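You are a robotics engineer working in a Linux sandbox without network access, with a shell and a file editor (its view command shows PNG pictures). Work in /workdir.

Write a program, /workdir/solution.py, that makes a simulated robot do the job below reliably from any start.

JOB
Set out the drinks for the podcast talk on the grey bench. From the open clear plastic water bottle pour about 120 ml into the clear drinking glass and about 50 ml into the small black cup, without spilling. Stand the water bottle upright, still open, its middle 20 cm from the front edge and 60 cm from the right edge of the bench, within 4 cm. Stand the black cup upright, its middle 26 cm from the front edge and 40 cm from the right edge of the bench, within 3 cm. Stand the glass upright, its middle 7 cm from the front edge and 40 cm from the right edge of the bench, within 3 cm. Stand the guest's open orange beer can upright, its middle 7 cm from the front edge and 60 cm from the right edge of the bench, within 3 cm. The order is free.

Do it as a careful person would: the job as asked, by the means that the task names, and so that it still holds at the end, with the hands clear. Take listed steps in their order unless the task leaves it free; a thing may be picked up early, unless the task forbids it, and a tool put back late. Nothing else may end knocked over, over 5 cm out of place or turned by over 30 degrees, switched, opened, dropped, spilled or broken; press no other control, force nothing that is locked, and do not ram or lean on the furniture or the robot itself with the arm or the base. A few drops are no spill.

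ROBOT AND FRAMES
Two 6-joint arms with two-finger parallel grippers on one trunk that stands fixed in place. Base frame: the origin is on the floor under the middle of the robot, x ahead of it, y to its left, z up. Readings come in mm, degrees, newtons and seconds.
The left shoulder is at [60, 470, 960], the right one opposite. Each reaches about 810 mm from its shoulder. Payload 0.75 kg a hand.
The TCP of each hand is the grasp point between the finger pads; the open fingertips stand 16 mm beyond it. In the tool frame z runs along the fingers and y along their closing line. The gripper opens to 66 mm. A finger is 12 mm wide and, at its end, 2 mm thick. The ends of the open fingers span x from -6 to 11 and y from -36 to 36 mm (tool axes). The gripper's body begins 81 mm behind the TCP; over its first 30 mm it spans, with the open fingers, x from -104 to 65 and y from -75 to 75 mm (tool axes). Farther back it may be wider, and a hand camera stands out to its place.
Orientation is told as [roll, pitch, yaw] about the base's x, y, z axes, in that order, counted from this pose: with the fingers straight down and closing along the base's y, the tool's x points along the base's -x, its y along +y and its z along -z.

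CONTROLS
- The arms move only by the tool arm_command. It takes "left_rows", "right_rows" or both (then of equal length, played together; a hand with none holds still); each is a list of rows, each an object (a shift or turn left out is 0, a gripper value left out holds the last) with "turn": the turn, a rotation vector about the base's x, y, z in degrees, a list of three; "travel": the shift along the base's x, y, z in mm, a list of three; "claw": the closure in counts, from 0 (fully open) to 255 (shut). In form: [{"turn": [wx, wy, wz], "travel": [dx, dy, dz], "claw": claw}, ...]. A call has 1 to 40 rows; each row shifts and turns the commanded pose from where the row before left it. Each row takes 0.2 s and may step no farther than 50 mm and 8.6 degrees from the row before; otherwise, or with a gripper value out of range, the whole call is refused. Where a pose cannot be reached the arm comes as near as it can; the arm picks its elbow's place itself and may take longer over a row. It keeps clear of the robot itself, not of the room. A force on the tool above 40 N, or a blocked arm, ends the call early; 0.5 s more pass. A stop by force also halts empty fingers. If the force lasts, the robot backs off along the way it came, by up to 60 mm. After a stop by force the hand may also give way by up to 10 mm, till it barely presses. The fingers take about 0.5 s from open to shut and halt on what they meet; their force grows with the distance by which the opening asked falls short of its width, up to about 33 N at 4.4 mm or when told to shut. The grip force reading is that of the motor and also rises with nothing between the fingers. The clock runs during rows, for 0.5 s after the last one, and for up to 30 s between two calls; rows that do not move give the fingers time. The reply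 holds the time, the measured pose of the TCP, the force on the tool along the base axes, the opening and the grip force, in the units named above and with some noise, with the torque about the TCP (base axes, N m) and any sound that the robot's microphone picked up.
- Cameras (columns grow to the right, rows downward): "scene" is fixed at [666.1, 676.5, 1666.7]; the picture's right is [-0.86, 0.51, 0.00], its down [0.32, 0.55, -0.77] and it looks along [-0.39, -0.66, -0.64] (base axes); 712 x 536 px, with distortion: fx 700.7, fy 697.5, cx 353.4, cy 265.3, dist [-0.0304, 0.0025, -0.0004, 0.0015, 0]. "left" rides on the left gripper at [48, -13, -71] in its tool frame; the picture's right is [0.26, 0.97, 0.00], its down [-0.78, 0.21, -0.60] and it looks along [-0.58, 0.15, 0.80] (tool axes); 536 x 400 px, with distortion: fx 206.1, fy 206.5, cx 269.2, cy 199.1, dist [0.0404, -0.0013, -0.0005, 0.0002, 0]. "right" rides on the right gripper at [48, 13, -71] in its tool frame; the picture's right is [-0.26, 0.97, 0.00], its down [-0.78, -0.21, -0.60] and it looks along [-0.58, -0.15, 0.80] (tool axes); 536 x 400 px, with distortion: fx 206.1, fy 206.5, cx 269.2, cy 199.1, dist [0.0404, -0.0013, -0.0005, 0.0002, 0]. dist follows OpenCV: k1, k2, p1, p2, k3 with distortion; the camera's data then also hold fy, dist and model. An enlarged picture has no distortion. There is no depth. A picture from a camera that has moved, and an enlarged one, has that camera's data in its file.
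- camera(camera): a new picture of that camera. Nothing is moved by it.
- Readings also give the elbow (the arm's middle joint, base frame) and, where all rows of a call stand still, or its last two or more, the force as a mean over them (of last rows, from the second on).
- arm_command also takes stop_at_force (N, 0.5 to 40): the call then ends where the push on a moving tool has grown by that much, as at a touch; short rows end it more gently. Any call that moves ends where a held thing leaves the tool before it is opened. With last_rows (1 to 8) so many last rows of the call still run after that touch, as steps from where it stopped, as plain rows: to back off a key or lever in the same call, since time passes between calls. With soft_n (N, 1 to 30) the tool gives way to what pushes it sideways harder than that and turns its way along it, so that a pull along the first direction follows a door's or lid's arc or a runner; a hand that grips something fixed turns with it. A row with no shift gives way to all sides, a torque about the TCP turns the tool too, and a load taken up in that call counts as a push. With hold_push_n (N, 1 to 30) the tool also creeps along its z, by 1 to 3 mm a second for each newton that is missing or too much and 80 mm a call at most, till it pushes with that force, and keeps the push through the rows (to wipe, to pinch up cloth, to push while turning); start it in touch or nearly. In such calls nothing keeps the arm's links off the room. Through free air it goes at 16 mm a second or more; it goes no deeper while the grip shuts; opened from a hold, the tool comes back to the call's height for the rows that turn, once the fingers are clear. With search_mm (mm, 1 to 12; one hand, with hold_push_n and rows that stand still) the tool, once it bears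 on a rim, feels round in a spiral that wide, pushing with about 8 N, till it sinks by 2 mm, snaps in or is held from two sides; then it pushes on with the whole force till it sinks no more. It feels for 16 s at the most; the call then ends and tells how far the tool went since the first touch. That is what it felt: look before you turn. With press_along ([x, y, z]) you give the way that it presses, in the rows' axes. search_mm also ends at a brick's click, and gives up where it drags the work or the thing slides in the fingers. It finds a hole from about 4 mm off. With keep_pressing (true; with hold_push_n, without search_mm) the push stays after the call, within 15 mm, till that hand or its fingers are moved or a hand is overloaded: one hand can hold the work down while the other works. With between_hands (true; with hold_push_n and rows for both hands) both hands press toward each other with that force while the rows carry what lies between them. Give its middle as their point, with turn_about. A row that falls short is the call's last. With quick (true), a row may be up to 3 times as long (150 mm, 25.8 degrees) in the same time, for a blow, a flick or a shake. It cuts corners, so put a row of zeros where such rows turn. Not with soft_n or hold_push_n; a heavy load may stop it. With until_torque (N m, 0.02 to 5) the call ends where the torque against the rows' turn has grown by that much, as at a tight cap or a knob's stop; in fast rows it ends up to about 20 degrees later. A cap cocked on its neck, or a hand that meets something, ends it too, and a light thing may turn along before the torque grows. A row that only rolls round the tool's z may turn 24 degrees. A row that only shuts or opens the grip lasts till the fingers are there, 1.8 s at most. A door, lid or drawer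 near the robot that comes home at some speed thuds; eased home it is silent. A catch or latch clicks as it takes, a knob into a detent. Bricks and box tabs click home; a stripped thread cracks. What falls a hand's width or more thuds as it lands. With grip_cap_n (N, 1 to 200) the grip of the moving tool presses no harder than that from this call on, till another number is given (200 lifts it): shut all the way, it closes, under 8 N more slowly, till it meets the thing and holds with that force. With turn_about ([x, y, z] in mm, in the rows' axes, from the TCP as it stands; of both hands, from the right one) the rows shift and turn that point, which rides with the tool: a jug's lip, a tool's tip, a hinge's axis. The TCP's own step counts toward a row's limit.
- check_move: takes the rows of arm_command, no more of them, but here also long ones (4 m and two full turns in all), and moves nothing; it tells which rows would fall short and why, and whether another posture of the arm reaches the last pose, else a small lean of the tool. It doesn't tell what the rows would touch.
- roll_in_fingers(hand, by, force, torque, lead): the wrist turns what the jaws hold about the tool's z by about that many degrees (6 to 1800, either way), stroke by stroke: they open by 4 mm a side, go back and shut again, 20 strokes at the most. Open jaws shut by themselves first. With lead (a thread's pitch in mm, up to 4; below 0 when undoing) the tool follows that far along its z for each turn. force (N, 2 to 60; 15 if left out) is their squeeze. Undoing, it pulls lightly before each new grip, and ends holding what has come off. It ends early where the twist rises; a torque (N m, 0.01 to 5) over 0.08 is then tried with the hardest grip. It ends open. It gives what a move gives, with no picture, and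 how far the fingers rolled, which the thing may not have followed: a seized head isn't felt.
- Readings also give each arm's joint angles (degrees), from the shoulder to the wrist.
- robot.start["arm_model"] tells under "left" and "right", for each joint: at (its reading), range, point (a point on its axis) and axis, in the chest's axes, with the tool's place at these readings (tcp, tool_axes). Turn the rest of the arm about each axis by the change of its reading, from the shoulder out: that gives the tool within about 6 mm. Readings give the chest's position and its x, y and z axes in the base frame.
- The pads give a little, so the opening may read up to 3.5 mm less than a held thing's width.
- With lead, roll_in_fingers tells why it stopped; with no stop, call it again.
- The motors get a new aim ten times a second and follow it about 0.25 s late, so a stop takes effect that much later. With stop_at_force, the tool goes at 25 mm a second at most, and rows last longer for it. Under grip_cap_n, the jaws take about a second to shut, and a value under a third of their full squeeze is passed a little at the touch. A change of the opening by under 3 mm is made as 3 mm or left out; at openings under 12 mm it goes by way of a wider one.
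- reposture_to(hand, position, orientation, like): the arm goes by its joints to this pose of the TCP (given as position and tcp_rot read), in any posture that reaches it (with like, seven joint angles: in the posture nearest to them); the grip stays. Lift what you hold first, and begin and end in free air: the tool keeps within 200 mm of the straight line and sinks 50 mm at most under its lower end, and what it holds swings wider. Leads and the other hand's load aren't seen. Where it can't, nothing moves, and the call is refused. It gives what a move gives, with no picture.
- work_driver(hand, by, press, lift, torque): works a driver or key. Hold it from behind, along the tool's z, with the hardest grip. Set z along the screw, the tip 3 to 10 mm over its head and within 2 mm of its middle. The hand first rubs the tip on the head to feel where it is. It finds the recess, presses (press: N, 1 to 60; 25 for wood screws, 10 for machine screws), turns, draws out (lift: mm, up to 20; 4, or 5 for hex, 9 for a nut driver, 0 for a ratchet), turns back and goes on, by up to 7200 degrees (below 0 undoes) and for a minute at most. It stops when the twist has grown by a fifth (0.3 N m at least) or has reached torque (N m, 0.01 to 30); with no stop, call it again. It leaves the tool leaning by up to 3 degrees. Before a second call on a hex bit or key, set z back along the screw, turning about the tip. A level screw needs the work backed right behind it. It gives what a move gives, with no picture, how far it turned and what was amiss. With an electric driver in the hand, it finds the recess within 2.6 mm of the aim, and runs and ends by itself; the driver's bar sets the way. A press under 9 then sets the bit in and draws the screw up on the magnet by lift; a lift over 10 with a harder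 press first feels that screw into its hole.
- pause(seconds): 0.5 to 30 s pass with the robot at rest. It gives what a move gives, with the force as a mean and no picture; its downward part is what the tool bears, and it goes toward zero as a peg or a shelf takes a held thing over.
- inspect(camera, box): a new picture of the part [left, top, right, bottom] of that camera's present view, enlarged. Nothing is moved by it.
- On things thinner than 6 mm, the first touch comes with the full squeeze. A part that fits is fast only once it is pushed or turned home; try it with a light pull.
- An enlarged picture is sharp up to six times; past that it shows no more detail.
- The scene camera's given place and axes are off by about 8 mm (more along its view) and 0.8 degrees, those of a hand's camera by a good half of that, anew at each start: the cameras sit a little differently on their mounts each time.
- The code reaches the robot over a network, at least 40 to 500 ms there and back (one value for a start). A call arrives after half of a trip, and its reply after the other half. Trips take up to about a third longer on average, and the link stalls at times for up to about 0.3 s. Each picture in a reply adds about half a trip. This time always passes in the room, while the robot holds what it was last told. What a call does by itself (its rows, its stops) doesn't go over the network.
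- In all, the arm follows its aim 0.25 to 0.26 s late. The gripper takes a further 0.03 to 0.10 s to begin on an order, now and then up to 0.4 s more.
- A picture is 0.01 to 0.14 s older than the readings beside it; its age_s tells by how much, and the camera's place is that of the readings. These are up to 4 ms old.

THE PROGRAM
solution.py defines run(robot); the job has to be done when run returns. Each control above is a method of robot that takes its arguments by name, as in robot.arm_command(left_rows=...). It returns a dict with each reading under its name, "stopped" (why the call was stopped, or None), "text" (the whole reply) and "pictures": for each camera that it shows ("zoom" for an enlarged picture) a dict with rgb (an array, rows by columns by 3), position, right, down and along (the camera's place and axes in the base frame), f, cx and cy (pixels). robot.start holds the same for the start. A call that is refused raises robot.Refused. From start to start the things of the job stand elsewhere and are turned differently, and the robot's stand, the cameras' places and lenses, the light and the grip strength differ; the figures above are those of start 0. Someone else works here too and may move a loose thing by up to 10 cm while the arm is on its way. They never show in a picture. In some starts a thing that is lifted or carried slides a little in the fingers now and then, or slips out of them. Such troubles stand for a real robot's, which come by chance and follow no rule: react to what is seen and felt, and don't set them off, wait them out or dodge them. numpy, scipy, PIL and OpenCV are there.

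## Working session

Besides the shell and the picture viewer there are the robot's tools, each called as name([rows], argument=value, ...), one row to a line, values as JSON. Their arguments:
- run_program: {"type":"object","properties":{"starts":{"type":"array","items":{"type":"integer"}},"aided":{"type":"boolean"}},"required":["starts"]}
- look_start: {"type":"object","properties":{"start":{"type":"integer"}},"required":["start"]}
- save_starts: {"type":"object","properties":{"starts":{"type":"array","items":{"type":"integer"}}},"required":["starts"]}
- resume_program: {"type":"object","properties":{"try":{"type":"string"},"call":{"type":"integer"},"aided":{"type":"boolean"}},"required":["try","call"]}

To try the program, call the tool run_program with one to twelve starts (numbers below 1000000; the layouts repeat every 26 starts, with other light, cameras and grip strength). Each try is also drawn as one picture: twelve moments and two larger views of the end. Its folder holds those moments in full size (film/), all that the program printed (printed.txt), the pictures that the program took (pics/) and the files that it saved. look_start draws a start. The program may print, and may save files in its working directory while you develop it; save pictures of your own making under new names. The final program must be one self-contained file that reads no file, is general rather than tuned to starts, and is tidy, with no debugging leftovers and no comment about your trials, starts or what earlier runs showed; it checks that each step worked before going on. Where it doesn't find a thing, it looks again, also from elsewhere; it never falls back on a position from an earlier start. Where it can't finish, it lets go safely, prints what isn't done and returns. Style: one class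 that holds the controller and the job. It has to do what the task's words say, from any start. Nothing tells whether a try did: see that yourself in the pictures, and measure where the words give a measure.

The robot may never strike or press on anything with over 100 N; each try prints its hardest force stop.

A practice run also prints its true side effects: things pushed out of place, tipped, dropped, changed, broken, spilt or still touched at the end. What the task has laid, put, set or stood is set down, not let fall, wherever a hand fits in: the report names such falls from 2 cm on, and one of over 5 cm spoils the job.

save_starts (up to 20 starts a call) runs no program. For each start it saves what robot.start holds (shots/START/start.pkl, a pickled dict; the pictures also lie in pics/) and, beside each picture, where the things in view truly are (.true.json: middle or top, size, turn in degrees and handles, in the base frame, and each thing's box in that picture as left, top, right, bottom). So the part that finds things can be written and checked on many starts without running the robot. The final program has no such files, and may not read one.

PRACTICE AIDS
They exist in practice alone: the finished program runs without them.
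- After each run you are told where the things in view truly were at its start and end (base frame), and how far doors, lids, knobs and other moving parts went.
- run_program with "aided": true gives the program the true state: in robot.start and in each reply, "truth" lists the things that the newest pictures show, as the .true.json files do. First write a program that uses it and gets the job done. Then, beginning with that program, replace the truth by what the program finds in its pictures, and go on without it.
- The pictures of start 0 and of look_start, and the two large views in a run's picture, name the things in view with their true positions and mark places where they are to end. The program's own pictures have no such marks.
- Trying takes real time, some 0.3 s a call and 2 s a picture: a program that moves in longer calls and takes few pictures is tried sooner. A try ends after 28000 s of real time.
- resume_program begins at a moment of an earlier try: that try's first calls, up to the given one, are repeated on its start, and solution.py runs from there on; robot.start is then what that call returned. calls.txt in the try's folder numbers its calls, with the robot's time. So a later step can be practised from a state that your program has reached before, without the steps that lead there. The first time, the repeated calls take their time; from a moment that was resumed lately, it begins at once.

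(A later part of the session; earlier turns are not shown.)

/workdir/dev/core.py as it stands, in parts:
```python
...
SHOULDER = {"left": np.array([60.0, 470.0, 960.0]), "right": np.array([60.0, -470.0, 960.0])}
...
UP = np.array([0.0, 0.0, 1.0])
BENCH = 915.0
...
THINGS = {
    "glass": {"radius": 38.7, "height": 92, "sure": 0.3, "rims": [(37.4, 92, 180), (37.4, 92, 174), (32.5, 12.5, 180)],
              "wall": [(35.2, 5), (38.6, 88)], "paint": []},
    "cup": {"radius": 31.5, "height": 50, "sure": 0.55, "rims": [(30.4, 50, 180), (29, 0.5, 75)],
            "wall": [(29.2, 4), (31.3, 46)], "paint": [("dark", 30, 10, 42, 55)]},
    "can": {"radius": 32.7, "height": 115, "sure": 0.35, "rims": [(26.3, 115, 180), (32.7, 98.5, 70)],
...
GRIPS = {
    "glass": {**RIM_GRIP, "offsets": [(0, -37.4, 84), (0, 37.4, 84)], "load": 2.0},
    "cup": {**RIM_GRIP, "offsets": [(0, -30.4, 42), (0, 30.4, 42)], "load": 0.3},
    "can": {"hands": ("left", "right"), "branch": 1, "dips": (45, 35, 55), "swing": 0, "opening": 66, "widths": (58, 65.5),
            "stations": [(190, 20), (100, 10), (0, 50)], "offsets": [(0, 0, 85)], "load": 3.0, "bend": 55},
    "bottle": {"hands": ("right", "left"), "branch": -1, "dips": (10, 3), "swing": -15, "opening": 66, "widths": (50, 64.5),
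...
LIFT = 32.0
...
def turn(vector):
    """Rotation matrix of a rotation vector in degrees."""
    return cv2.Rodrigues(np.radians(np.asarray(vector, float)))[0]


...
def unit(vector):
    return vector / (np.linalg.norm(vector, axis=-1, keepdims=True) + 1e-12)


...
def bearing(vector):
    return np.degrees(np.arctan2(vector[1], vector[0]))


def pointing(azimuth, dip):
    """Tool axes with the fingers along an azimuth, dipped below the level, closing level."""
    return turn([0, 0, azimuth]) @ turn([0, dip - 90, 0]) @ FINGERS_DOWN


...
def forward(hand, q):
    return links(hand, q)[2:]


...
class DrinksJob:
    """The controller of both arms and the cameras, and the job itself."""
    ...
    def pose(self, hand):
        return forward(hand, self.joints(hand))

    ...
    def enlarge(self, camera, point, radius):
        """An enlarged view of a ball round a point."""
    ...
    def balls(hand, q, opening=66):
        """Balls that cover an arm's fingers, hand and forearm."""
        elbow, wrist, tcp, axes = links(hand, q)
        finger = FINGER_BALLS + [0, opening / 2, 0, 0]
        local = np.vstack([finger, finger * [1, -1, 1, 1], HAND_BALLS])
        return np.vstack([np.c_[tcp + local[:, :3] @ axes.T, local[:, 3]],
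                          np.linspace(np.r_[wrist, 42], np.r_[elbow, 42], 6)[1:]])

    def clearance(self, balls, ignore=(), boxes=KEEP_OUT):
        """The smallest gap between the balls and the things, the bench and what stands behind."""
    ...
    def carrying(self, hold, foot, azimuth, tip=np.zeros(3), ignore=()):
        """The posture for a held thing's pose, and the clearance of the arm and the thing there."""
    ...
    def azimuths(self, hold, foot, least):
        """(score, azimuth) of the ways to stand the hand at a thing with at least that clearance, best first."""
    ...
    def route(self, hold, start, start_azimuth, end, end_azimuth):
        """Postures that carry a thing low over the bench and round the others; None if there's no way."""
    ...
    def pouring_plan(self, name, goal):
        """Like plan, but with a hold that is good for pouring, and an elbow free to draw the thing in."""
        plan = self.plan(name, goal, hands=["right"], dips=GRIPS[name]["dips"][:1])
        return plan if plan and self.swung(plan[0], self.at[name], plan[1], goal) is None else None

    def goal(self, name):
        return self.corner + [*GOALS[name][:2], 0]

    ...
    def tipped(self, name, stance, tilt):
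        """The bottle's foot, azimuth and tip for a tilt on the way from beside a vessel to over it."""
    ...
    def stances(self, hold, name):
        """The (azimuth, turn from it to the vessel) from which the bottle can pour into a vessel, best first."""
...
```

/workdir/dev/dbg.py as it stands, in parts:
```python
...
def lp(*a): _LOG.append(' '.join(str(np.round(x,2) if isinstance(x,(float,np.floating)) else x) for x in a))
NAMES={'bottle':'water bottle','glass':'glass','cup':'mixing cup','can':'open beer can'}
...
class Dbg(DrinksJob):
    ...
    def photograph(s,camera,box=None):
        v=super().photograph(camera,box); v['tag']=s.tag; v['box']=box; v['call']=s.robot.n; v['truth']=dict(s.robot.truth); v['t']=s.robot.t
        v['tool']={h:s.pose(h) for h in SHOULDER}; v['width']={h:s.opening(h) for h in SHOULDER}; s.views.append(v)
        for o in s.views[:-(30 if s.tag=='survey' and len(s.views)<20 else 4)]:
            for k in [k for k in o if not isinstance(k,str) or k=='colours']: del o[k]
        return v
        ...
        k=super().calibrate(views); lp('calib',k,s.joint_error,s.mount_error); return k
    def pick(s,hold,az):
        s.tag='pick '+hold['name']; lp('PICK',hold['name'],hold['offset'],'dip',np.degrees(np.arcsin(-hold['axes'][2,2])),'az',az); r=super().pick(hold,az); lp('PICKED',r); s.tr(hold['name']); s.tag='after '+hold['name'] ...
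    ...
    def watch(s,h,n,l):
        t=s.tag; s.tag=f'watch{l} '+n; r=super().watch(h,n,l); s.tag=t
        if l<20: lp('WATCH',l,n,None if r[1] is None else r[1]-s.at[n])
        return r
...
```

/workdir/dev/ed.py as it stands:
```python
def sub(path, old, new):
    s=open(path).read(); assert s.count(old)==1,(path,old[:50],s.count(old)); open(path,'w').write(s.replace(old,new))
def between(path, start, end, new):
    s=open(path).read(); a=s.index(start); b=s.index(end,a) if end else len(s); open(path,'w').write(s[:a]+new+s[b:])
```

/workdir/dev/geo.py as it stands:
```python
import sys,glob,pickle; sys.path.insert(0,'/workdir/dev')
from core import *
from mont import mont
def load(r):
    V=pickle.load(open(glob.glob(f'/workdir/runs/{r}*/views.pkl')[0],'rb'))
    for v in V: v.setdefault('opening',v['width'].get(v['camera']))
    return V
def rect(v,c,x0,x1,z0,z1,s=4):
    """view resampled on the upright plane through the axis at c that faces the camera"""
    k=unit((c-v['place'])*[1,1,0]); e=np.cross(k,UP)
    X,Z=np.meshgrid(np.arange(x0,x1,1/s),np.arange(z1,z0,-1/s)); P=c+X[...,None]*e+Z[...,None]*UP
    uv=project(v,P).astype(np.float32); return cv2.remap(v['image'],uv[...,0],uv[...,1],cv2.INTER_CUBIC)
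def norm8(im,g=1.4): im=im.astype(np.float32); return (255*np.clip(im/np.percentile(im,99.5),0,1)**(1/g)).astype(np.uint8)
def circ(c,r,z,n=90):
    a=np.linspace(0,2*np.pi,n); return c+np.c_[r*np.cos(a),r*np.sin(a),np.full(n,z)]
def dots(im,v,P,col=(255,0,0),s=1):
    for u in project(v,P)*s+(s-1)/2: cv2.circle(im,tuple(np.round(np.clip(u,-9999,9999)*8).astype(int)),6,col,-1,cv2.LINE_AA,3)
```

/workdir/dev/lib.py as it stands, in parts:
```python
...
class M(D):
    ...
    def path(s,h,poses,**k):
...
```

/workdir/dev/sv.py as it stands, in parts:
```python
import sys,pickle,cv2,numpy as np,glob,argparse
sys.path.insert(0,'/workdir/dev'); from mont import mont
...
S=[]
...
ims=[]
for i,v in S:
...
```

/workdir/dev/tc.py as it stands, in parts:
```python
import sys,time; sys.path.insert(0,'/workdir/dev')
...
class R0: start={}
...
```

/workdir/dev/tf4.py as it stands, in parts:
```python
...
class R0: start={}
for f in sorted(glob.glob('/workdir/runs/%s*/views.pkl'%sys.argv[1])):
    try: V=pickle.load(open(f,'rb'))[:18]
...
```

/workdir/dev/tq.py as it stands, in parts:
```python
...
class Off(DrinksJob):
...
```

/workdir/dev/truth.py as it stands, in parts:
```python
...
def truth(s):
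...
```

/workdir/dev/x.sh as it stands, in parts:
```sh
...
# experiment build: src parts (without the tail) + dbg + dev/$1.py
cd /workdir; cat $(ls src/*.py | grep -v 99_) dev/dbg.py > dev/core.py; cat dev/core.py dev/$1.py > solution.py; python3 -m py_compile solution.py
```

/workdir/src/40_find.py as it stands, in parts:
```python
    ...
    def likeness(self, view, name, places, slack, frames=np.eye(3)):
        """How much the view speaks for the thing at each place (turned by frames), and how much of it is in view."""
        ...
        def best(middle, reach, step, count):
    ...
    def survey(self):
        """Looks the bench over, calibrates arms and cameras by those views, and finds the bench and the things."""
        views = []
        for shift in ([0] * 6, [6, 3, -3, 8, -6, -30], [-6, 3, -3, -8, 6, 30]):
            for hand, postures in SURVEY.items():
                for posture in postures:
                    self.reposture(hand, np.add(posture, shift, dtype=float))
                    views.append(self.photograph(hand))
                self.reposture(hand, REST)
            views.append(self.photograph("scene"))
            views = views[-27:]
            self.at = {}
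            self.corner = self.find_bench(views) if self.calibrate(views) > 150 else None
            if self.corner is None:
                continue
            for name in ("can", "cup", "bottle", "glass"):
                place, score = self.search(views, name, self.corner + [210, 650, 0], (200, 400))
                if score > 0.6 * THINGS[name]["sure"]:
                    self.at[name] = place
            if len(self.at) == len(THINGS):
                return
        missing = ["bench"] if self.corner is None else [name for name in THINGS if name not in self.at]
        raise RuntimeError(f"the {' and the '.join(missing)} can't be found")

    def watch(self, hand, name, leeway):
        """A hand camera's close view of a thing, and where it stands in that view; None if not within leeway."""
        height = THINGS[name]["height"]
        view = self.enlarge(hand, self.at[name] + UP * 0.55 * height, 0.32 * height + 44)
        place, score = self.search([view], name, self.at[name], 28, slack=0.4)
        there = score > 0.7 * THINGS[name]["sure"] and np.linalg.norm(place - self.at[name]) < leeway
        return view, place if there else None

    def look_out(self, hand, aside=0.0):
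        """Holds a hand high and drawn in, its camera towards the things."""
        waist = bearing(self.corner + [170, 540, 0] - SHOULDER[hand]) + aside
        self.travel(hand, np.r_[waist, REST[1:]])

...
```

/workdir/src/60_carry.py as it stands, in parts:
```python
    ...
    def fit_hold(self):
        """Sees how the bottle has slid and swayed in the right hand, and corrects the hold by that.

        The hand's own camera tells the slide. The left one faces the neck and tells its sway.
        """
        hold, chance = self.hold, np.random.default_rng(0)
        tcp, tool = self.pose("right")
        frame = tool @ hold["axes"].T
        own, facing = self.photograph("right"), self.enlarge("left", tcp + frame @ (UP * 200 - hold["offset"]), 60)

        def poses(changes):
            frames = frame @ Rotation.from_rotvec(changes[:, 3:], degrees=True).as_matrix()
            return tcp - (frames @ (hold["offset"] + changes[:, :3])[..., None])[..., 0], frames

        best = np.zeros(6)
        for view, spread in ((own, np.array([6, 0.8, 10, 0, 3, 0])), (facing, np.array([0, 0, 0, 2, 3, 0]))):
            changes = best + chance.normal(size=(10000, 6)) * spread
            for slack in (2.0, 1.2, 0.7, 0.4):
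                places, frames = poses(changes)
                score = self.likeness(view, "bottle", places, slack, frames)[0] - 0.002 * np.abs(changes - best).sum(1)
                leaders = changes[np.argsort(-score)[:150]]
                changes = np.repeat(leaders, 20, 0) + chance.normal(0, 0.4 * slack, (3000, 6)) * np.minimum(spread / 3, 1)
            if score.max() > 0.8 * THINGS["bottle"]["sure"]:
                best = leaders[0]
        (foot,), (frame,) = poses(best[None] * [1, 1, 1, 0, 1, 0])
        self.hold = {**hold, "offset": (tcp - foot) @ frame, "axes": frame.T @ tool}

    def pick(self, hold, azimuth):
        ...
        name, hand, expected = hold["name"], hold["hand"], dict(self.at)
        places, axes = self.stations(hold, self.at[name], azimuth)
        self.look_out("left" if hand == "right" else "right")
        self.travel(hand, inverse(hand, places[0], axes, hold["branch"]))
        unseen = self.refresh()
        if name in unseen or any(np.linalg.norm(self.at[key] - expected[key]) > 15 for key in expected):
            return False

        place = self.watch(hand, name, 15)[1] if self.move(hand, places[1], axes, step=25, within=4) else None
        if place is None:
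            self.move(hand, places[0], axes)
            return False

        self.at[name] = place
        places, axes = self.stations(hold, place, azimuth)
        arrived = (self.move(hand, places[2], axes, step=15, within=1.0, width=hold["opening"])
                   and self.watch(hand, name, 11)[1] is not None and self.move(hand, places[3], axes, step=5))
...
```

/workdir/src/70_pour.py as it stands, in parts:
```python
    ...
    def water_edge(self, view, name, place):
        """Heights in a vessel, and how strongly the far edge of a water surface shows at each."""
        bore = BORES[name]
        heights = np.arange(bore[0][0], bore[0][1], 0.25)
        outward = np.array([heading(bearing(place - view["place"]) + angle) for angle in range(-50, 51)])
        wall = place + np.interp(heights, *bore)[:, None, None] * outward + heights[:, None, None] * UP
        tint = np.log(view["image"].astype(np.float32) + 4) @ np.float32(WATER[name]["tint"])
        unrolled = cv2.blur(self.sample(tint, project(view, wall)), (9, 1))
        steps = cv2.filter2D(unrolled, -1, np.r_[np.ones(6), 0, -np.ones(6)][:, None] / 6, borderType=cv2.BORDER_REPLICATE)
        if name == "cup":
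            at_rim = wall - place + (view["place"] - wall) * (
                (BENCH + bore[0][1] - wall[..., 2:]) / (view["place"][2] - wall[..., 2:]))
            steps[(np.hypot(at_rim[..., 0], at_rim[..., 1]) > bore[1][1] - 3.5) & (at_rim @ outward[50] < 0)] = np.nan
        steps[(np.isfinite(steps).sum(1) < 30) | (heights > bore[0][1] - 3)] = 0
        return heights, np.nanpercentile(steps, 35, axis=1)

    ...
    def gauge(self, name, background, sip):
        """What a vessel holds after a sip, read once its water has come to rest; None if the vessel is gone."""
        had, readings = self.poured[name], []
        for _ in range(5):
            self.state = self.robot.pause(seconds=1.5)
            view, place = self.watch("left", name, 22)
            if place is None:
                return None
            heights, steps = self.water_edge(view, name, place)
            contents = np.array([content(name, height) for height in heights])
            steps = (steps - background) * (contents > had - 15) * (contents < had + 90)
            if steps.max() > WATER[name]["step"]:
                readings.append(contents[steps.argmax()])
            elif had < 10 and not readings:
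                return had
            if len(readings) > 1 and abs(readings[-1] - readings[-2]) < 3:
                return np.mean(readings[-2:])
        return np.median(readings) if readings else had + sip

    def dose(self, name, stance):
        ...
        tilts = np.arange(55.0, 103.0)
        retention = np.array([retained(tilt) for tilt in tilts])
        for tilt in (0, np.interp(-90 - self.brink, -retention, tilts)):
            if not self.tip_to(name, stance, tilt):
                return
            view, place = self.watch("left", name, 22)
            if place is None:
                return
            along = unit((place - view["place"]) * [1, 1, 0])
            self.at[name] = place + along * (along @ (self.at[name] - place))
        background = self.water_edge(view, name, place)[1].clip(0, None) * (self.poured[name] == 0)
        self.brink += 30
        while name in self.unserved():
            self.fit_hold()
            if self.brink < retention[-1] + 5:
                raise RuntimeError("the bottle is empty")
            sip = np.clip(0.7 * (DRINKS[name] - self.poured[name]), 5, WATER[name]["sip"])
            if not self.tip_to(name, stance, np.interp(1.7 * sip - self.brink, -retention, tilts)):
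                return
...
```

```bash
cd /workdir; grep -E "POUR cup" runs/036_start59/log.txt; sed -n 330,352p runs/036_start59/log.txt | cut -c1-170 | grep -E "move|TRANS|PICK"; cat > dev/t4.py <<'E'
import sys; sys.path.insert(0,'/workdir/dev')
from tq import *
J=Off(R0()); J.corner=np.array([338,-655,915.]); J.at={n:J.goal(n) for n in('glass','cup')}; J.at['can']=np.array([396,235,915.])
for off,lean in (((3,0,90),0),((-1.3,-2.4,91.6),9.4),((-13.8,-1,82),-2)):
  hold={**GRIPS['bottle'],'name':'bottle','hand':'right','offset':np.array(off,float),'axes':turn([0,lean,0])@pointing(0,10)}
  for name in ('glass','cup'):
    print(off,lean,name)
    for side in (90,80,70,60):
        row=''
        for swing in range(-30,56,5):
            st=bearing(J.at[name]-SHOULDER['right'])+swing,side
            P,C=zip(*(J.carrying(hold,*J.tipped(name,st,t),ignore=[name]) for t in range(0,106,7)))
            if min(C)==-np.inf: row+='  j%-3d '%(7*int(np.argmin(C)))
            elif min(C)<12: row+='  c%-3d '%min(C)
            elif np.abs(np.diff(P,axis=0)).max()>=25: row+='  s    '
            else: row+=' %2d/%-3d'%(min(C),P[0][3])
        print(side,row)
E
python3 dev/t4.py
```

```text
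POUR cup stance [41.9 75. ] swing 20 vantage [ -48.1   40.1   35.4  -13.9   51.3 -108.2]
PICK bottle [ 3.  0. 90.] dip 10.0 az 28.98
#290 t385.1 move r 1 [ 413.6 -407.4 1077.4] miss [-1.9 -0.6 -0.1] [-0.2 -0.1 -0. ] q [-10. -27. 145. -71. -41.  58.] w 66.0 F9
#294 t388.7 move r 3 [ 484.9 -361.9 1077. ] miss [0.2 0.1 2. ] [ 0.4 -0.3  0.1] q [  3. -12. 133. -54. -32.  45.] w 66.0 F6
#296 t392.6 move r 1 [ 484.9 -361.9 1005. ] miss [-0.2  1.6 -0.9] [0.1 0.4 0.3] q [  3.  -2. 139. -39. -43.  26.] w 66.0 F8
#298 t395.9 move r 1 [ 484.9 -361.9 1036.1] miss [ 1.2 -1.4  4.5] [ 0.2 -0.7 -0.4] q [  3.  -7. 137. -44. -38.  32.] w 59.6 F14
PICKED True
#300 t400.0 move r 1 [ 655.7 -363.2 1036.1] miss [ 0.4  0.9 -2.1] [-0.   0.1  0.3] q [ -3.  26.  91. -77. -46.  62.] w 59.6 F13
TRANSPORTED True [ 653.5 -365.2  915. ]
(3, 0, 90) 0 glass
90   c3     c3     c3     c3     c3     c3     c3     c3     c3     c3     c3     c3     c3     c3     c-3    c-19   c-27   c-29 
80   c10    c10    c10    c10    c10    c10    c10    c10    c10    c10    c10    c10    c10    c10    c10    c10    c-3    c-19 
70   j105   j105   j105   j105   j105   j105   j105  17/-62 17/-68  s     17/-78 17/-82 17/-86 17/-89 17/-92 17/-94 17/-97  c11  
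60   j105   j98    j98    j98    j21    j28    j35    j42    j56    j63    j77    j84    j91    j98    j105  20/-96 20/-98 20/-100
(3, 0, 90) 0 cup
90   c-19   c-11   c-11   c-11   c-11   c-11   c-11   c-11   c-11   c-13   c-27   c-40   c-52   c-63   c-72   c-80   j0     j0   
80   c-24   c-19   c-8    c5     c5     c5     c5     c5     c5     c5     c1     c-13   c-27   c-40   c-52   c-63   c-72   j0   
70   j105   j105   j105   j105   j105   j105   s      j42    j56    s      s     17/-82  c1     c-13   c-27   c-40   c-52   j0   
60   j98    j98    j98    j91    j91    j28    j28    j35    j42    j56    j70    j77    j84    j91    j98    c-13   c-27   c-40 
(-1.3, -2.4, 91.6) 9.4 glass
90   c3     c3     c3     c3     c3     c3     c3     c3     c3     c3     c3     c3     c3     c3     c-3    c-19   c-27   c-29 
80   c11    c11    c11    j7     j14    j21    j35    c11    c11    c11    c11    c11    c11    c11    c11    c11    c-3    c-19 
70  19/83   j105   j105   j7     j14    j21    j28    j35    j42    j56    s     19/-95 19/-97 19/-100 19/-102 19/-104 19/-106  c11  
60   j105   j98    j98    j0     j7     j21    j35    j49    j63    j56    j63    j70    j77    j84    j91    j98    j105  24/-108
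(-1.3, -2.4, 91.6) 9.4 cup
90   c-48   c-35   c-21   c-6    j0     j14    c-6    c-6    c-6    c-13   c-27   c-40   c-52   c-63   c-72   c-80   j0     j0   
80   c-19   c-19   c-16   c-14   j7     j14    j21    j28    j35    c10    c1     c-13   c-27   c-40   c-52   c-63   j0     j0   
70   j105   j105   j105   j105   j7     j7     j14    j28    j35    j42    j56    j63    j77    c-13   c-27   c-40   c-52   j0   
60   j98    j91    j91    j91    j7     j7     j14    j42    j70    j49    j56    j63    j70    j84    j84    j91    j98    j0   
(-13.8, -1, 82) -2 glass
90  17/44  17/27  15/7    c11    c10    c10    c10    c10    c10    c10    c10    c10    c10    c10    c-3    c-19   c-27   c-29 
80  26/51  26/32  26/10  26/-10 26/-28 26/-41 26/-50 26/-58 26/-65 26/-70 26/-75 26/-79 26/-83 26/-86 26/-90  c11    c-3    c-19 
70   j105   j105   j105   j105   j98    j105   j105   j105   s      s     31/-77 31/-81 31/-85 31/-88 31/-91 31/-94 26/-96  c11  
60   j105   j98    j98    j91    j84    j28    j35    j49    j63    j70    j84    j91    j98   34/-90 34/-92 34/-95 34/-97 34/-99
(-13.8, -1, 82) -2 cup
90   c-11   c-11   c-11   c-11   c-11   c-11   c-11   c-11   c-11   c-13   c-27   c-40   c-52   c-63   c-72   c-80   c-87   j0   
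80   c-18   c-5    c7     c8     c8     c8     c8     c8     c8     c8     c1     c-13   c-27   c-40   c-52   c-63   c-72   j0   
70   j105   j105   j105   j105   j105   j105  23/-35 23/-47 23/-57 23/-65 23/-72 17/-78  c1     c-13   c-27   c-40   c-52   j0   
60   j98    j98    j98    j91    j91    j91    j35    j35    j49    j63    j70    j84    j91    j98    j105   c-13   c-27   c-40 
```

```bash
cd /workdir; cat > dev/t5.py <<'E'
import sys; sys.path.insert(0,'/workdir/dev')
from tq import *
J=Off(R0()); J.corner=np.array([338,-655,915.]); J.at={n:J.goal(n) for n in('glass','cup')}; J.at['can']=np.array([396,235,915.]); J.at['bottle']=np.array([482,-363,915.])
g=J.goal('bottle'); h,first,last=J.pouring_plan('bottle',g); del J.at['bottle']; print(first,last,bearing(g-SHOULDER['right']))
hold={**h,'offset':np.array([-13.8,-1,82.]),'axes':turn([0,-2,0])@pointing(0,10)}
s=np.array([655,-365,915.])
for H in (h,hold):
    print(J.carrying(H,s+UP*LIFT,41.9),J.carrying(H,g+UP*LIFT,last), J.azimuths(H,g,12))
    for az in np.arange(0,90,10): 
        r=J.route(H,s,41.9,g,az); print(az,J.carrying(H,g+UP*LIFT,az),r is not None and len(r))
E
python3 dev/t5.py
```

```text
19.227760680597452 25.96454266400709 40.96454266400709
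(array([ -3.1,  25.5,  91. , -77.5, -45.5,  62.6]), np.float64(50.619340108903316)) (array([ 47.4,  25. ,  91.8,  54.4, -26.3, -47.5]), np.float64(63.30417020741015)) [(32.2, np.float64(25.96454266400709)), (31.400000000000002, np.float64(15.96454266400709)), (30.6, np.float64(5.964542664007091)), (29.800000000000004, np.float64(-4.035457335992909)), (np.float64(27.145829146809017), np.float64(35.96454266400709)), (np.float64(23.136896777144614), np.float64(-14.03545733599291)), (np.float64(20.69148594098051), np.float64(75.9645426640071))]
0 (array([ 55.6,  34.8,  74.7,  88.4, -54.4, -73. ]), np.float64(63.30417020741015)) 21
10 (array([ 53. ,  30. ,  83.2,  79.5, -43.1, -66.6]), np.float64(63.30417020741015)) 21
20 (array([ 49.7,  26.5,  89.3,  66.2, -32.2, -56.8]), np.float64(63.30417020741015)) 21
30 (array([ 45.7,  24.3,  93. ,  43.7, -22.7, -38.6]), np.float64(58.148494298568366)) 20
40 (array([ 41.4,  23.4,  94.4,   4.5, -17.8,  -4. ]), np.float64(37.51003751849326)) 20
50 (array([ 37. ,  24. ,  93.4, -37.5, -21.3,  33.3]), np.float64(28.020532462557753)) 24
60 (array([ 33. ,  25.9,  90.2, -62.8, -30.2,  54.2]), np.float64(27.139762476982753)) 24
70 (array([ 29.5,  29.2,  84.6, -77.4, -40.9,  65.1]), np.float64(32.28441284709355)) 24
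80 (array([ 26.8,  33.8,  76.6, -86.9, -52.2,  71.9]), np.float64(44.16279435036462)) 24
(array([ -4.8,  24.8,  95.2, -73. , -48.9,  56.7]), np.float64(52.34209843780661)) (array([ 48.1,  23.5,  97.4,  46.6, -30.9, -39. ]), np.float64(52.34209843780661)) [(np.float64(27.542098437806384), np.float64(25.96454266400709)), (np.float64(26.742098437806384), np.float64(15.96454266400709)), (np.float64(25.94209843780661), np.float64(5.964542664007091)), (np.float64(25.142098437806613), np.float64(-4.035457335992909)), (np.float64(20.17800799284087), np.float64(-14.03545733599291))]
0 (array([ 57.2,  33.9,  79.4,  84.2, -56.8, -67.3]), np.float64(52.34209843780661)) False
10 (array([ 54.4,  28.9,  88.4,  73.9, -46.2, -59.7]), np.float64(52.34209843780661)) False
20 (array([ 50.7,  25.1,  94.8,  59. , -36.2, -48.6]), np.float64(52.34209843780684)) False
30 (array([ 46.2,  22.8,  98.7,  36.2, -27.9, -30.6]), np.float64(46.71585270379251)) False
40 (array([ 41.3,  21.9, 100.2,   3.2, -24.1,  -2.7]), np.float64(21.144648130636945)) False
50 (array([ 36.4,  22.6,  99.1, -31.2, -26.8,  26.4]), np.float64(11.834620192013062)) False
60 (array([ 31.8,  24.7,  95.5, -55.8, -34.5,  46.2]), np.float64(11.83462019201329)) False
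70 (array([ 28. ,  28.3,  89.4, -71.8, -44.3,  58.2]), np.float64(15.618194273785214)) False
80 (array([ 25. ,  33.1,  80.8, -82.7, -54.8,  66.3]), np.float64(33.86924807859708)) False
```

```bash
cd /workdir; python3 - <<'E'
import pickle,numpy as np
V=pickle.load(open('runs/036_start58/views.pkl','rb')); T=V[-1]['truth']
for n,t in T.items():
    if 'centre' in t: print(n,np.round(np.array(t['centre'])-[240,-650,915]),t.get('size'),t.get('yaw'),{k:(np.round(np.array(x)-[240,-650,915]).tolist() if k in('handle',) else x) for k,x in t.items() if k not in('name','centre','size','yaw','box','tilt','foot_top_z')}.__repr__()[:150])
    else: print(n,str(t)[:200])
E
python3 dev/sv.py 036_start58 24,25,26,27,28 -c 3 -H 400
```

```text
water bottle [332. 551. 106.] [64.0, 64.0, 213.0] 20.0 {}
glass [381. 418.  46.] [80.0, 78.0, 92.0] 179.0 {}
mixing cup [260. 401.  25.] [64.0, 62.0, 50.0] -100.0 {}
open beer can [102. 792.  57.] [66.0, 64.0, 115.0] -87.0 {}
green spray bottle trigger [ 388. 1124.  190.] None None {'handles': [[634.0, 476.0, 1100.0]], 'moves': 'turns', 'axis': [-0.34, 0.94, 0.0], 'pivot': [620.0, 471.0, 1127.0], 'now': -0.0, 'shut_open': [0.0, 2
green spray bottle [ 358. 1113.  117.] [86.0, 70.0, 234.0] -160.0 {}
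face towel [231. 174.   3.] None None {'corners': [[617.0, -628.0, 918.0], [619.0, -326.0, 918.0], [316.0, -317.0, 918.0], [313.0, -620.0, 921.0]], 'top_z': 921.0, 'own_corners': [[316.0, 
foam windscreen [ 360. 1395.  211.] [58.0, 56.0, 50.0] -90.0 {}
hair dryer [377. 918.  27.] [170.0, 195.0, 80.0] -90.0 {'handles': [[664.0, 224.0, 940.0]]}
cutting comb [ 375. 1250.    2.] [190.0, 30.0, 4.0] 0.0 {}
neck brush [ 460. 1175.   65.] [60.0, 58.0, 130.0] -90.0 {}
desk microphone [ 360. 1395.  107.] [110.0, 110.0, 215.0] -90.0 {}
hair dryer switch [372. 877.  53.] None None {'handles': [[611.0, 227.0, 969.0]], 'moves': 'slides', 'axis': [0.99, -0.02, -0.12], 'now': 0.0, 'shut_open': [0.0, 12.0]}
towel warmer door [451. 205. 147.] None None {'handles': [[655.0, -445.0, 1130.0]], 'moves': 'turns', 'axis': [0.0, -1.0, 0.0], 'pivot': [685.0, -445.0, 966.0], 'now': -0.0, 'shut_open': [0.0, 88
towel warmer power key [458.  75.  28.] None None {'handles': [[697.0, -575.0, 943.0]], 'moves': 'slides', 'axis': [1.0, 0.0, 0.0], 'now': -0.0, 'shut_open': [0.0, 2.0]}
UV steriliser power key [458. 495.  28.] None None {'handles': [[697.0, -155.0, 943.0]], 'moves': 'slides', 'axis': [1.0, 0.0, 0.0], 'now': -0.0, 'shut_open': [0.0, 2.0]}
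UV steriliser door [451. 615. 131.] None None {'handles': [[655.0, -35.0, 1090.0]], 'moves': 'turns', 'axis': [0.0, -1.0, 0.0], 'pivot': [685.0, -35.0, 966.0], 'now': -0.0, 'shut_open': [0.0, 88.0
towel warmer [570. 205. 120.] [320.0, 220.0, 240.0] -90.0 {}
lid [260. 730.   6.] [32.0, 32.0, 13.0] -90.0 {}
stock cabinet top drawer [ 251.  305. -150.] None None {'handles': [[248.0, -345.0, 827.0]], 'moves': 'slides', 'axis': [-1.0, 0.0, 0.0], 'now': 0.0, 'shut_open': [0.0, 430.0]}
work bench {'name': 'work bench', 'top': [610.0, 250.0, 915.0], 'size': [1740.0, 700.0], 'yaw': -90.0}
UV steriliser [570. 615. 100.] [300.0, 220.0, 200.0] -90.0 {}
UV steriliser cord [718. 437.  32.] None None {'corners': [[978.0, -234.0, 1001.0], [923.0, -155.0, 940.0], [923.0, -155.0, 940.0], [972.0, -241.0, 944.0]], 'top_z': 1015.0}
UV steriliser plug [748. 415. 130.] [36.0, 40.0, 43.0] -90.0 {}
46 views
```

View /workdir/dev/m.png

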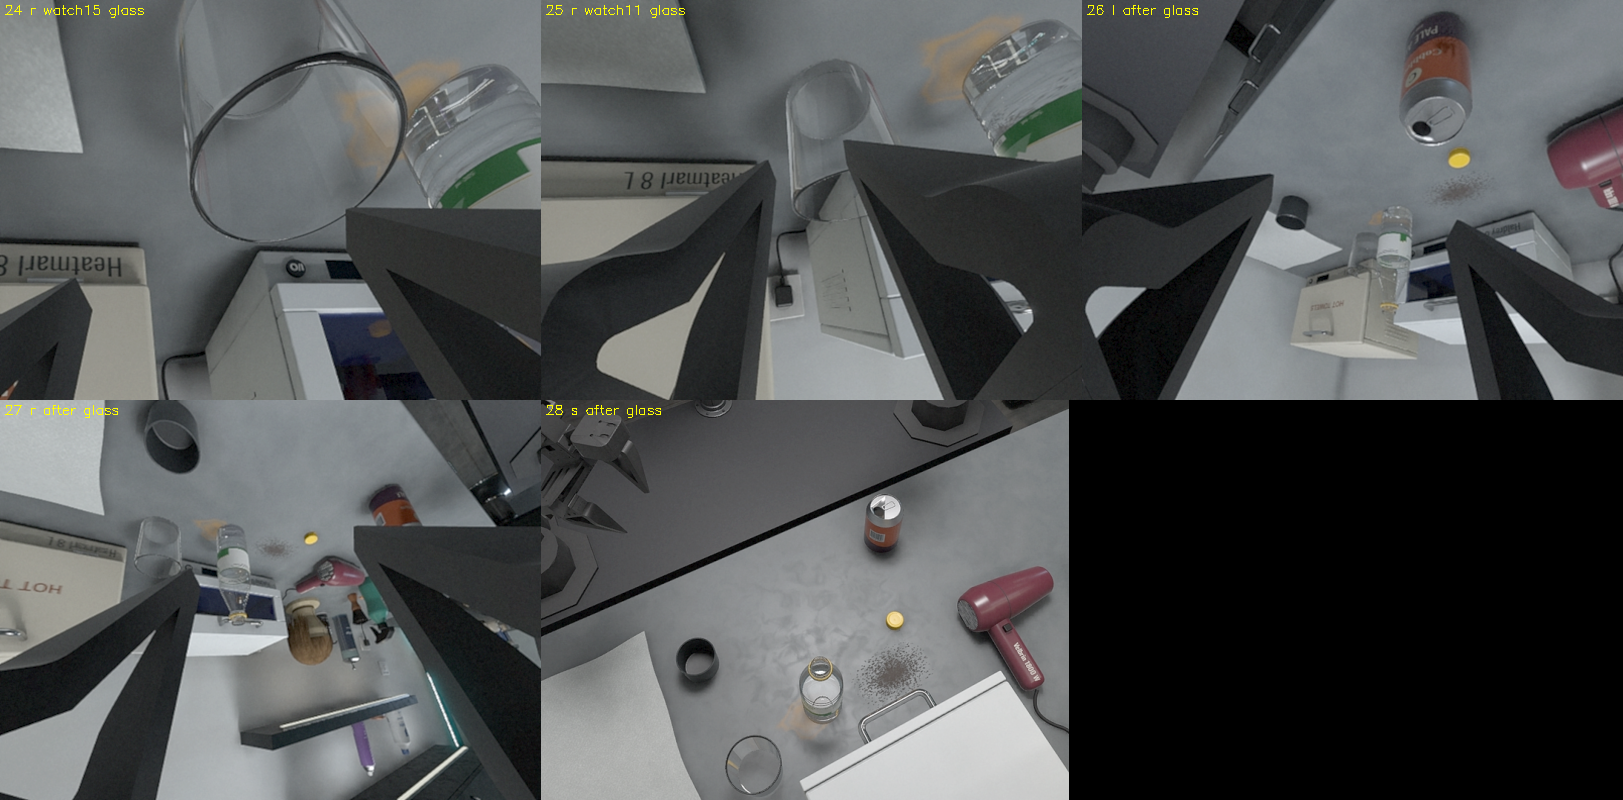

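```bash
cd /workdir; cat > dev/t6.py <<'E'
import sys; sys.path.insert(0,'/workdir/dev')
from tq import *
for cx,cy in ((240,-650),(290,-600),(290,-750),(340,-650),(340,-700)):
  J=Off(R0()); J.corner=np.array([cx,cy,915.]); J.at={n:J.goal(n) for n in('glass','cup')}; J.at['can']=J.corner+[60,850,0]
  hold={**GRIPS['bottle'],'name':'bottle','hand':'right','offset':np.array((3,0,90.)),'axes':pointing(0,10)}
  g=J.goal('bottle'); prev=(J.corner+[280,600,0],); prev+=(bearing(prev[0]-SHOULDER['right'])-15,)
  for name in('glass','cup',None):
    if name:
        S=J.stances(hold,name)
        if not S: print(cx,cy,name,'none'); continue
        st=S[0]; nxt=J.tipped(name,st,0)[0]-UP*LIFT,st[0]
    else: nxt=g,bearing(g-SHOULDER['right'])-15
    r=J.route(hold,*prev,*nxt)
    print(cx,cy,name,name and (len(S),round(st[0]-bearing(J.at[name]-SHOULDER['right'])),st[1]),r and ('q3>=%d'%min(q[2] for q in r),'c>=%d'%min(J.clearance(J.balls('right',q,64)) for q in r),' '.join('%d,%d'%tuple((forward('right',q)[0]-J.corner)[:2]) for q in r[::3]))); prev=nxt
E
python3 dev/t6.py
```

```text
240 -650 glass (13, 30, 70) ('q3>=94', 'c>=13', '282,601 282,553 250,506 201,458 185,410 173,362')
240 -650 cup (13, 15, 75) ('q3>=116', 'c>=50', '168,324 216,304 265,292 318,290')
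240 -650 None None ('q3>=99', 'c>=19', '318,290 330,338 346,386 350,434 350,482 318,530 286,578 238,594')
290 -600 glass (20, 35, 70) ('q3>=72', 'c>=14', '282,601 282,553 250,506 201,458 185,410 172,362')
290 -600 cup (7, -10, 75) ('q3>=114', 'c>=50', '175,334 224,298 271,276')
290 -600 None None ('q3>=81', 'c>=19', '271,276 319,312 335,356 351,404 335,452 307,500 299,548 254,585 202,601')
290 -750 glass (12, 30, 70) ('q3>=100', 'c>=19', '282,600 282,553 298,505 314,457 346,409 346,361 314,313 266,297 218,297 170,298')
290 -750 cup (12, 20, 75) ('q3>=108', 'c>=50', '137,296 185,296 233,295 283,292')
290 -750 None None ('q3>=99', 'c>=19', '302,283 330,331 338,379 350,427 350,475 322,523 286,567 238,587')
340 -650 glass (20, 35, 70) None
340 -650 cup (8, -10, 75) ('q3>=112', 'c>=50', '162,317 211,296 256,275')
340 -650 None None ('q3>=80', 'c>=19', '256,275 304,307 332,356 336,404 332,452 304,500 288,548 240,584')
340 -700 glass (17, 35, 70) ('q3>=80', 'c>=19', '282,600 266,553 270,505 314,457 346,409 346,361 314,313 266,297 218,298 169,300')
340 -700 cup (10, 20, 75) ('q3>=94', 'c>=50', '153,308 201,308 249,291 297,290')
340 -700 None None ('q3>=87', 'c>=19', '310,286 330,334 342,382 342,430 310,478 266,526 230,573')
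```

```bash
cd /workdir; python3 - <<'E'
import sys; sys.path.insert(0,'dev')
from ed import *
between('src/40_find.py','    def watch(self','    def look_out(', '''    def fit(self, view, name, poses, spread):
        """Changes of about that spread with which poses(changes) matches a view best; None if nothing does."""
        chance, sure = np.random.default_rng(0), THINGS[name]["sure"]
        changes = chance.normal(size=(8000, len(spread)))
        for slack in (2.0, 1.2, 0.8, 0.5, 0.4):
            places, frames = poses(changes * spread)
            score, shown = self.likeness(view, name, places, slack, frames)
            ranks = np.argsort(0.01 * (changes ** 2).sum(1) + 0.5 * sure * shown - score)[:100]
            leaders = changes[ranks]
            first, second, third = leaders[chance.integers(100, size=(3, 2000))]
            changes = np.vstack([leaders, first + (second - third) * chance.uniform(0, 0.7, (2000, 1))])
        return leaders[0] * spread if score[ranks[0]] > 0.8 * sure * max(shown[ranks[0]], 0.6) else None

    def watch(self, hand, name, leeway):
        """A hand camera's close view of a thing, and where its foot is in that view; None if not within leeway."""
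        height, expected = THINGS[name]["height"], self.at[name]
        view = self.enlarge(hand, expected + UP * 0.55 * height, 0.32 * height + 44)
        shift = self.fit(view, name, lambda shifts: (expected + shifts, np.eye(3)), [10, 10, 5])
        return view, expected + shift if shift is not None and np.hypot(*shift[:2]) < leeway else None

''')
between('src/60_carry.py','        hold, chance = self.hold','    def pick(', '''        hold, best = self.hold, np.zeros(6)
        tcp, tool = self.pose("right")
        frame = tool @ hold["axes"].T
        neck = tcp + frame @ (UP * 200 - hold["offset"])

        def poses(changes):
            frames = frame @ Rotation.from_rotvec((best + changes)[:, 3:], degrees=True).as_matrix()
            return tcp - (frames @ (hold["offset"] + (best + changes)[:, :3])[..., None])[..., 0], frames

        for view, spread in ((self.photograph("right"), [6, 0.8, 10, 0, 3, 0]),
                             (self.enlarge("left", neck, 60), [0, 0, 0, 2, 3, 0])):
            change = self.fit(view, "bottle", poses, spread)
            best += 0 if change is None else change
        best[3] = 0
        (foot,), (frame,) = poses(np.zeros((1, 6)))
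        self.hold = {**hold, "offset": (tcp - foot) @ frame, "axes": frame.T @ tool}

''')
sub('src/60_carry.py','''        place = self.watch(hand, name, 15)[1] if''','''        place = self.watch(hand, name, 20)[1] if''')
sub('src/60_carry.py','''        self.at[name] = place
        places, axes''','''        self.at[name] = place = np.r_[place[:2], BENCH]
        places, axes''')
sub('src/70_pour.py','(BENCH + bore[0][1] - wall[..., 2:])','(place[2] + bore[0][1] - wall[..., 2:])')
sub('src/70_pour.py','''            along = unit((place - view["place"]) * [1, 1, 0])
            self.at[name] = place + along * (along @ (self.at[name] - place))
''','''            across = unit(np.cross(UP, place - view["place"]))
            self.at[name] = self.at[name] + across * (across @ (place - self.at[name]))
''')
sub('src/70_pour.py','self.watch("left", name, 22)\n            if place is None:\n                return None','self.watch("left", name, 25)\n            if place is None:\n                return None')
sub('src/70_pour.py','self.watch("left", name, 22)','self.watch("left", name, 25)')
sub('dev/dbg.py',"if l<20: lp('WATCH',l,n,None if r[1] is None else r[1]-s.at[n])","T=s.robot.truth.get(NAMES[n]); lp('WATCH' if l<22 else '   watch',l,n,'v',len(s.views)-1,None if r[1] is None else r[1]-s.at[n],'err',r[1]-np.r_[T['centre'][:2],BENCH] if T and r[1] is not None else None)")
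E
sh dev/x.sh e18; cat > dev/w4.py <<'E'
import sys; sys.path.insert(0,'/workdir/dev')
from geo import *
import time
class R0: start={}
rows={}; rng=np.random.default_rng(1)
for f in sorted(glob.glob('/workdir/runs/%s*/views.pkl'%sys.argv[1])):
    try: V=pickle.load(open(f,'rb'))
    except Exception: continue
    c=pickle.load(open(f.replace('views','cal'),'rb')); J=DrinksJob(R0()); J.joint_error,J.mount_error=c['je'],c['me']; n={}
    L=J.likeness
    def lk(*a):
        r=L(*a); J.last=r; return r
    J.likeness=lk
    for i,v in enumerate(V):
        if v['tag'].startswith('watch'):
            name=v['tag'].split()[1]; l=int(v['tag'].split()[0][5:]); key=(name,'near' if l in(15,20) else 'over' if l<15 else 'left'); n[key]=n.get(key,0)+1
            if n[key]>(3 if name=='bottle' else 1) and key[1]!='left' or key[1]=='left' and n[key]%5!=1: continue
            t=np.r_[v['truth'][NAMES[name]]['centre'][:2],915]; d=unit((t-v['place'])*[1,1,0]); e=np.cross(UP,d); J.enlarge=lambda *a:v; o=''
            for k in range(2):
                J.at={name:t+np.r_[rng.uniform(-9,9,2),0]}; t0=time.time(); p=J.watch(v['camera'],name,30)[1]; dt=time.time()-t0
                o+=' None' if p is None else ' %+.0f%+.0f%+.0f'%((p-t)@d,(p-t)@e,(p-t)[2])
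            k=J.last[0].argmax(); rows.setdefault(key,[]).append('%s:%d%s %.2f'%(f.split('/')[-2][-2:],i,o,J.last[0][k]/max(J.last[1][k],.6)))
            for k in [k for k in v if not isinstance(k,str) or k=='colours']: del v[k]
for k in sorted(rows):
    print(k)
    for j in range(0,len(rows[k]),5): print('   ',' | '.join(rows[k][j:j+5]))
print(dt)
E
python3 dev/w4.py '03[346]'
```

```text
Traceback (most recent call last):
  File "/workdir/dev/w4.py", line 16, in <module>
    name=v['tag'].split()[1]; l=int(v['tag'].split()[0][5:]); key=(name,'near' if l in(15,20) else 'over' if l<15 else 'left'); n[key]=n.get(key,0)+1
                                ~~~^^^^^^^^^^^^^^^^^^^^^^^^^
ValueError: invalid literal for int() with base 10: ''
```

```bash
cd /workdir; sed -i "s/l=int(v\['tag'\].split()\[0\]\[5:\])/l=int(v['tag'].split()[0][5:] or (22 if v['camera']=='left' and name in DRINKS else 15))/" dev/w4.py; python3 dev/w4.py '03[346]'
```

```text
('bottle', 'near')
    26:40 -5+1-1 -5+1-1 0.61 | 26:48 -5+1-1 -5+1-1 0.61 | 28:40 -0+1+2 -0+1+2 0.65 | 29:40 -6-1+1 -6-1+1 0.61 | 53:40 -5+2+3 -5+2+3 0.62
    53:68 -3+1+4 -3+1+4 0.61 | 53:75 -3+1+4 -3+1+4 0.63 | 57:48 -11-0+3 -11-0+3 0.70 | 57:55 -11-1+3 -11-1+3 0.69 | 57:62 -11-0+2 -11-0+2 0.62
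    59:48 -8-4+4 -8-4+4 0.62 | 59:56 -8-2+4 -8-2+4 0.60 | 59:92 -11-5+5 -11-5+5 0.44
('bottle', 'over')
    26:41 -3+0+1 -4+1-0 0.46 | 26:49 -3+1+0 -3+1+0 0.52 | 28:41 +3+1+3 +3+1+3 0.65 | 29:41 -3-1+3 -3-1+3 0.52 | 53:41 -3+2+4 -3+2+4 0.61
    53:83 -2+1+4 -2+1+4 0.67 | 57:63 -8-1+4 -8-1+4 0.74 | 59:49 -7-5+3 -7-5+3 0.72 | 59:57 -7-3+4 -7-3+4 0.66 | 59:114 -9-1+6 -9-1+6 0.52
('can', 'near')
    26:111 -4+2-0 -4+2-0 1.03 | 28:101 +2+4+2 +2+4+2 1.00 | 29:100 +0+1+1 +0+1+1 0.94 | 53:131 +0+4+1 +0+4+1 0.98 | 57:123 -9-4+3 -9-4+3 1.07
('can', 'over')
    26:112 -3+3+0 -3+3+0 1.00 | 28:102 +2+4+2 +2+4+2 0.89 | 29:101 +0+1+1 +0+1+1 0.87 | 53:132 +0+4+2 +0+4+2 0.69 | 57:124 -9-4+4 -9-3+4 0.90
('cup', 'left')
    50:87 -5+1+3 -5+1+3 0.98 | 50:96 -5+1+3 -6+1+4 1.01 | 56:91 -5+0+5 -5+0+4 1.05 | 56:102 -5+0+4 -5+0+4 1.01 | 67:77 -6-1+3 -5-1+2 1.04
    67:88 -1-2-2 -1-2-2 0.99 | 67:97 +2-2-1 +2-2-1 0.77 | 26:84 -8-3+3 -8-3+3 1.12 | 26:95 -8-4+3 -8-4+3 1.08 | 26:104 -8-3+3 -7-3+3 1.08
    28:77 +1+4+0 +1+4+0 1.01 | 28:86 -0+4+1 +0+4+1 1.01 | 29:77 +1-1+0 +1-1+0 1.00 | 29:88 +0-1+1 +1-1+1 0.93 | 53:106 -1+1+3 -1+1+3 1.03
    53:115 -1+1+3 -1+1+3 1.01 | 53:124 -1+1+3 -1+1+3 1.00 | 57:103 -4-12+4 -4-12+4 0.99 | 57:112 -5-11+4 -4-12+4 0.93 | 59:115 -0-3+3 -0-3+3 1.03
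    59:124 -1-3+3 -0-3+3 1.04
('cup', 'near')
    50:102 +5+1-5 +3+1-3 1.06 | 56:109 +6-1-1 +6-1-1 1.09 | 67:98 -2-3-2 -2-3-2 1.14 | 26:24 -4+3-1 -4+3-1 1.04 | 28:32 +5+1+1 +4+1+2 0.89
    29:24 -4-1+2 -4-1+2 0.92 | 53:32 -1+1+3 -1+1+3 1.05 | 57:24 -6+3+3 -7+3+3 0.92 | 58:32 -3+3+2 -3+3+2 0.97 | 59:24 -7-1+3 -7-1+3 0.83
('cup', 'over')
    26:25 -4+3-1 -4+3-1 0.92 | 28:33 +2+1+4 +2+1+4 0.94 | 29:25 -3-1+2 -3-1+2 0.92 | 53:33 -3+1+5 -3+1+5 1.00 | 57:25 -8+3+5 -8+3+5 0.89
    58:33 -1+2+2 -1+2+2 0.85 | 59:25 -8-1+3 -8-1+5 0.74
('glass', 'left')
    50:53 -5+2+1 -5+2+1 0.72 | 50:66 -4+2+1 -4+2+1 0.77 | 50:77 -6+2+2 -6+2+1 0.71 | 50:86 -5+2+1 -5+2+1 0.72 | 56:53 -2+1+4 -2+1+4 0.81
    56:64 +5-0+2 +5-0+2 0.78 | 56:75 -2+1+4 -2+1+4 0.73 | 56:84 -2+1+4 -2+1+4 0.73 | 67:46 -4-0+3 -4-0+3 0.86 | 67:59 -4+0+3 -3+0+3 0.70
    67:68 -4+0+3 -4+0+3 0.69 | 26:50 -7-3+2 -7-3+2 0.87 | 26:63 -7-2+2 -7-2+2 0.86 | 26:74 -8-3+2 -8-3+3 0.72 | 26:83 -7-3+2 -7-3+2 0.74
    28:42 -3+5+3 -2+5+3 0.87 | 28:55 -3+4+3 -3+4+3 0.67 | 28:64 -3+5+3 -3+5+3 0.73 | 28:75 -3+5+3 -3+5+3 0.76 | 29:42 -2+0+3 -2+0+3 0.83
    29:55 -3+0+3 -3+0+3 0.67 | 29:64 -3+0+3 -3+0+3 0.70 | 29:75 -2+0+3 -2+0+3 0.70 | 53:42 -5+2+7 -5+2+7 0.81 | 53:55 -5+2+6 -5+2+6 0.81
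    53:88 -7+2+7 -7+2+7 0.74 | 53:97 -6+2+7 -6+2+7 0.75 | 57:64 -9-6+3 -9-6+3 0.74 | 57:77 -2-7+1 -1-6+1 0.61 | 57:86 -10-7+3 -10-7+3 0.64
    57:97 -10-7+3 -10-7+3 0.67 | 59:58 -3-2+4 -4-2+4 0.85 | 59:69 +3-3+2 +4-3+2 0.76 | 59:80 -4-2+4 -4-2+4 0.79
('glass', 'near')
    26:32 -5+2+0 -5+2+0 0.70 | 28:24 +1-1+5 +1-1+5 0.69 | 29:32 -5-1+3 -5-1+3 0.77 | 53:24 -2+1+4 -3+2+5 0.77 | 57:32 -9+2+6 -9+2+6 0.71
    58:24 -4+2+3 -4+2+3 0.76 | 59:32 -9-2+3 -9-2+3 0.68
('glass', 'over')
    26:33 -4+3-1 -4+3-1 0.70 | 28:25 +1-1+5 +1-1+5 0.74 | 29:33 -4-0+2 -4-1+2 0.75 | 53:25 -2+2+5 -2+2+5 0.81 | 57:33 -8+3+4 -8+4+4 0.67
    58:25 -0-0-1 -0-0-1 0.64 | 59:33 -10-1+3 -10-1+3 0.69
0.15683555603027344
```

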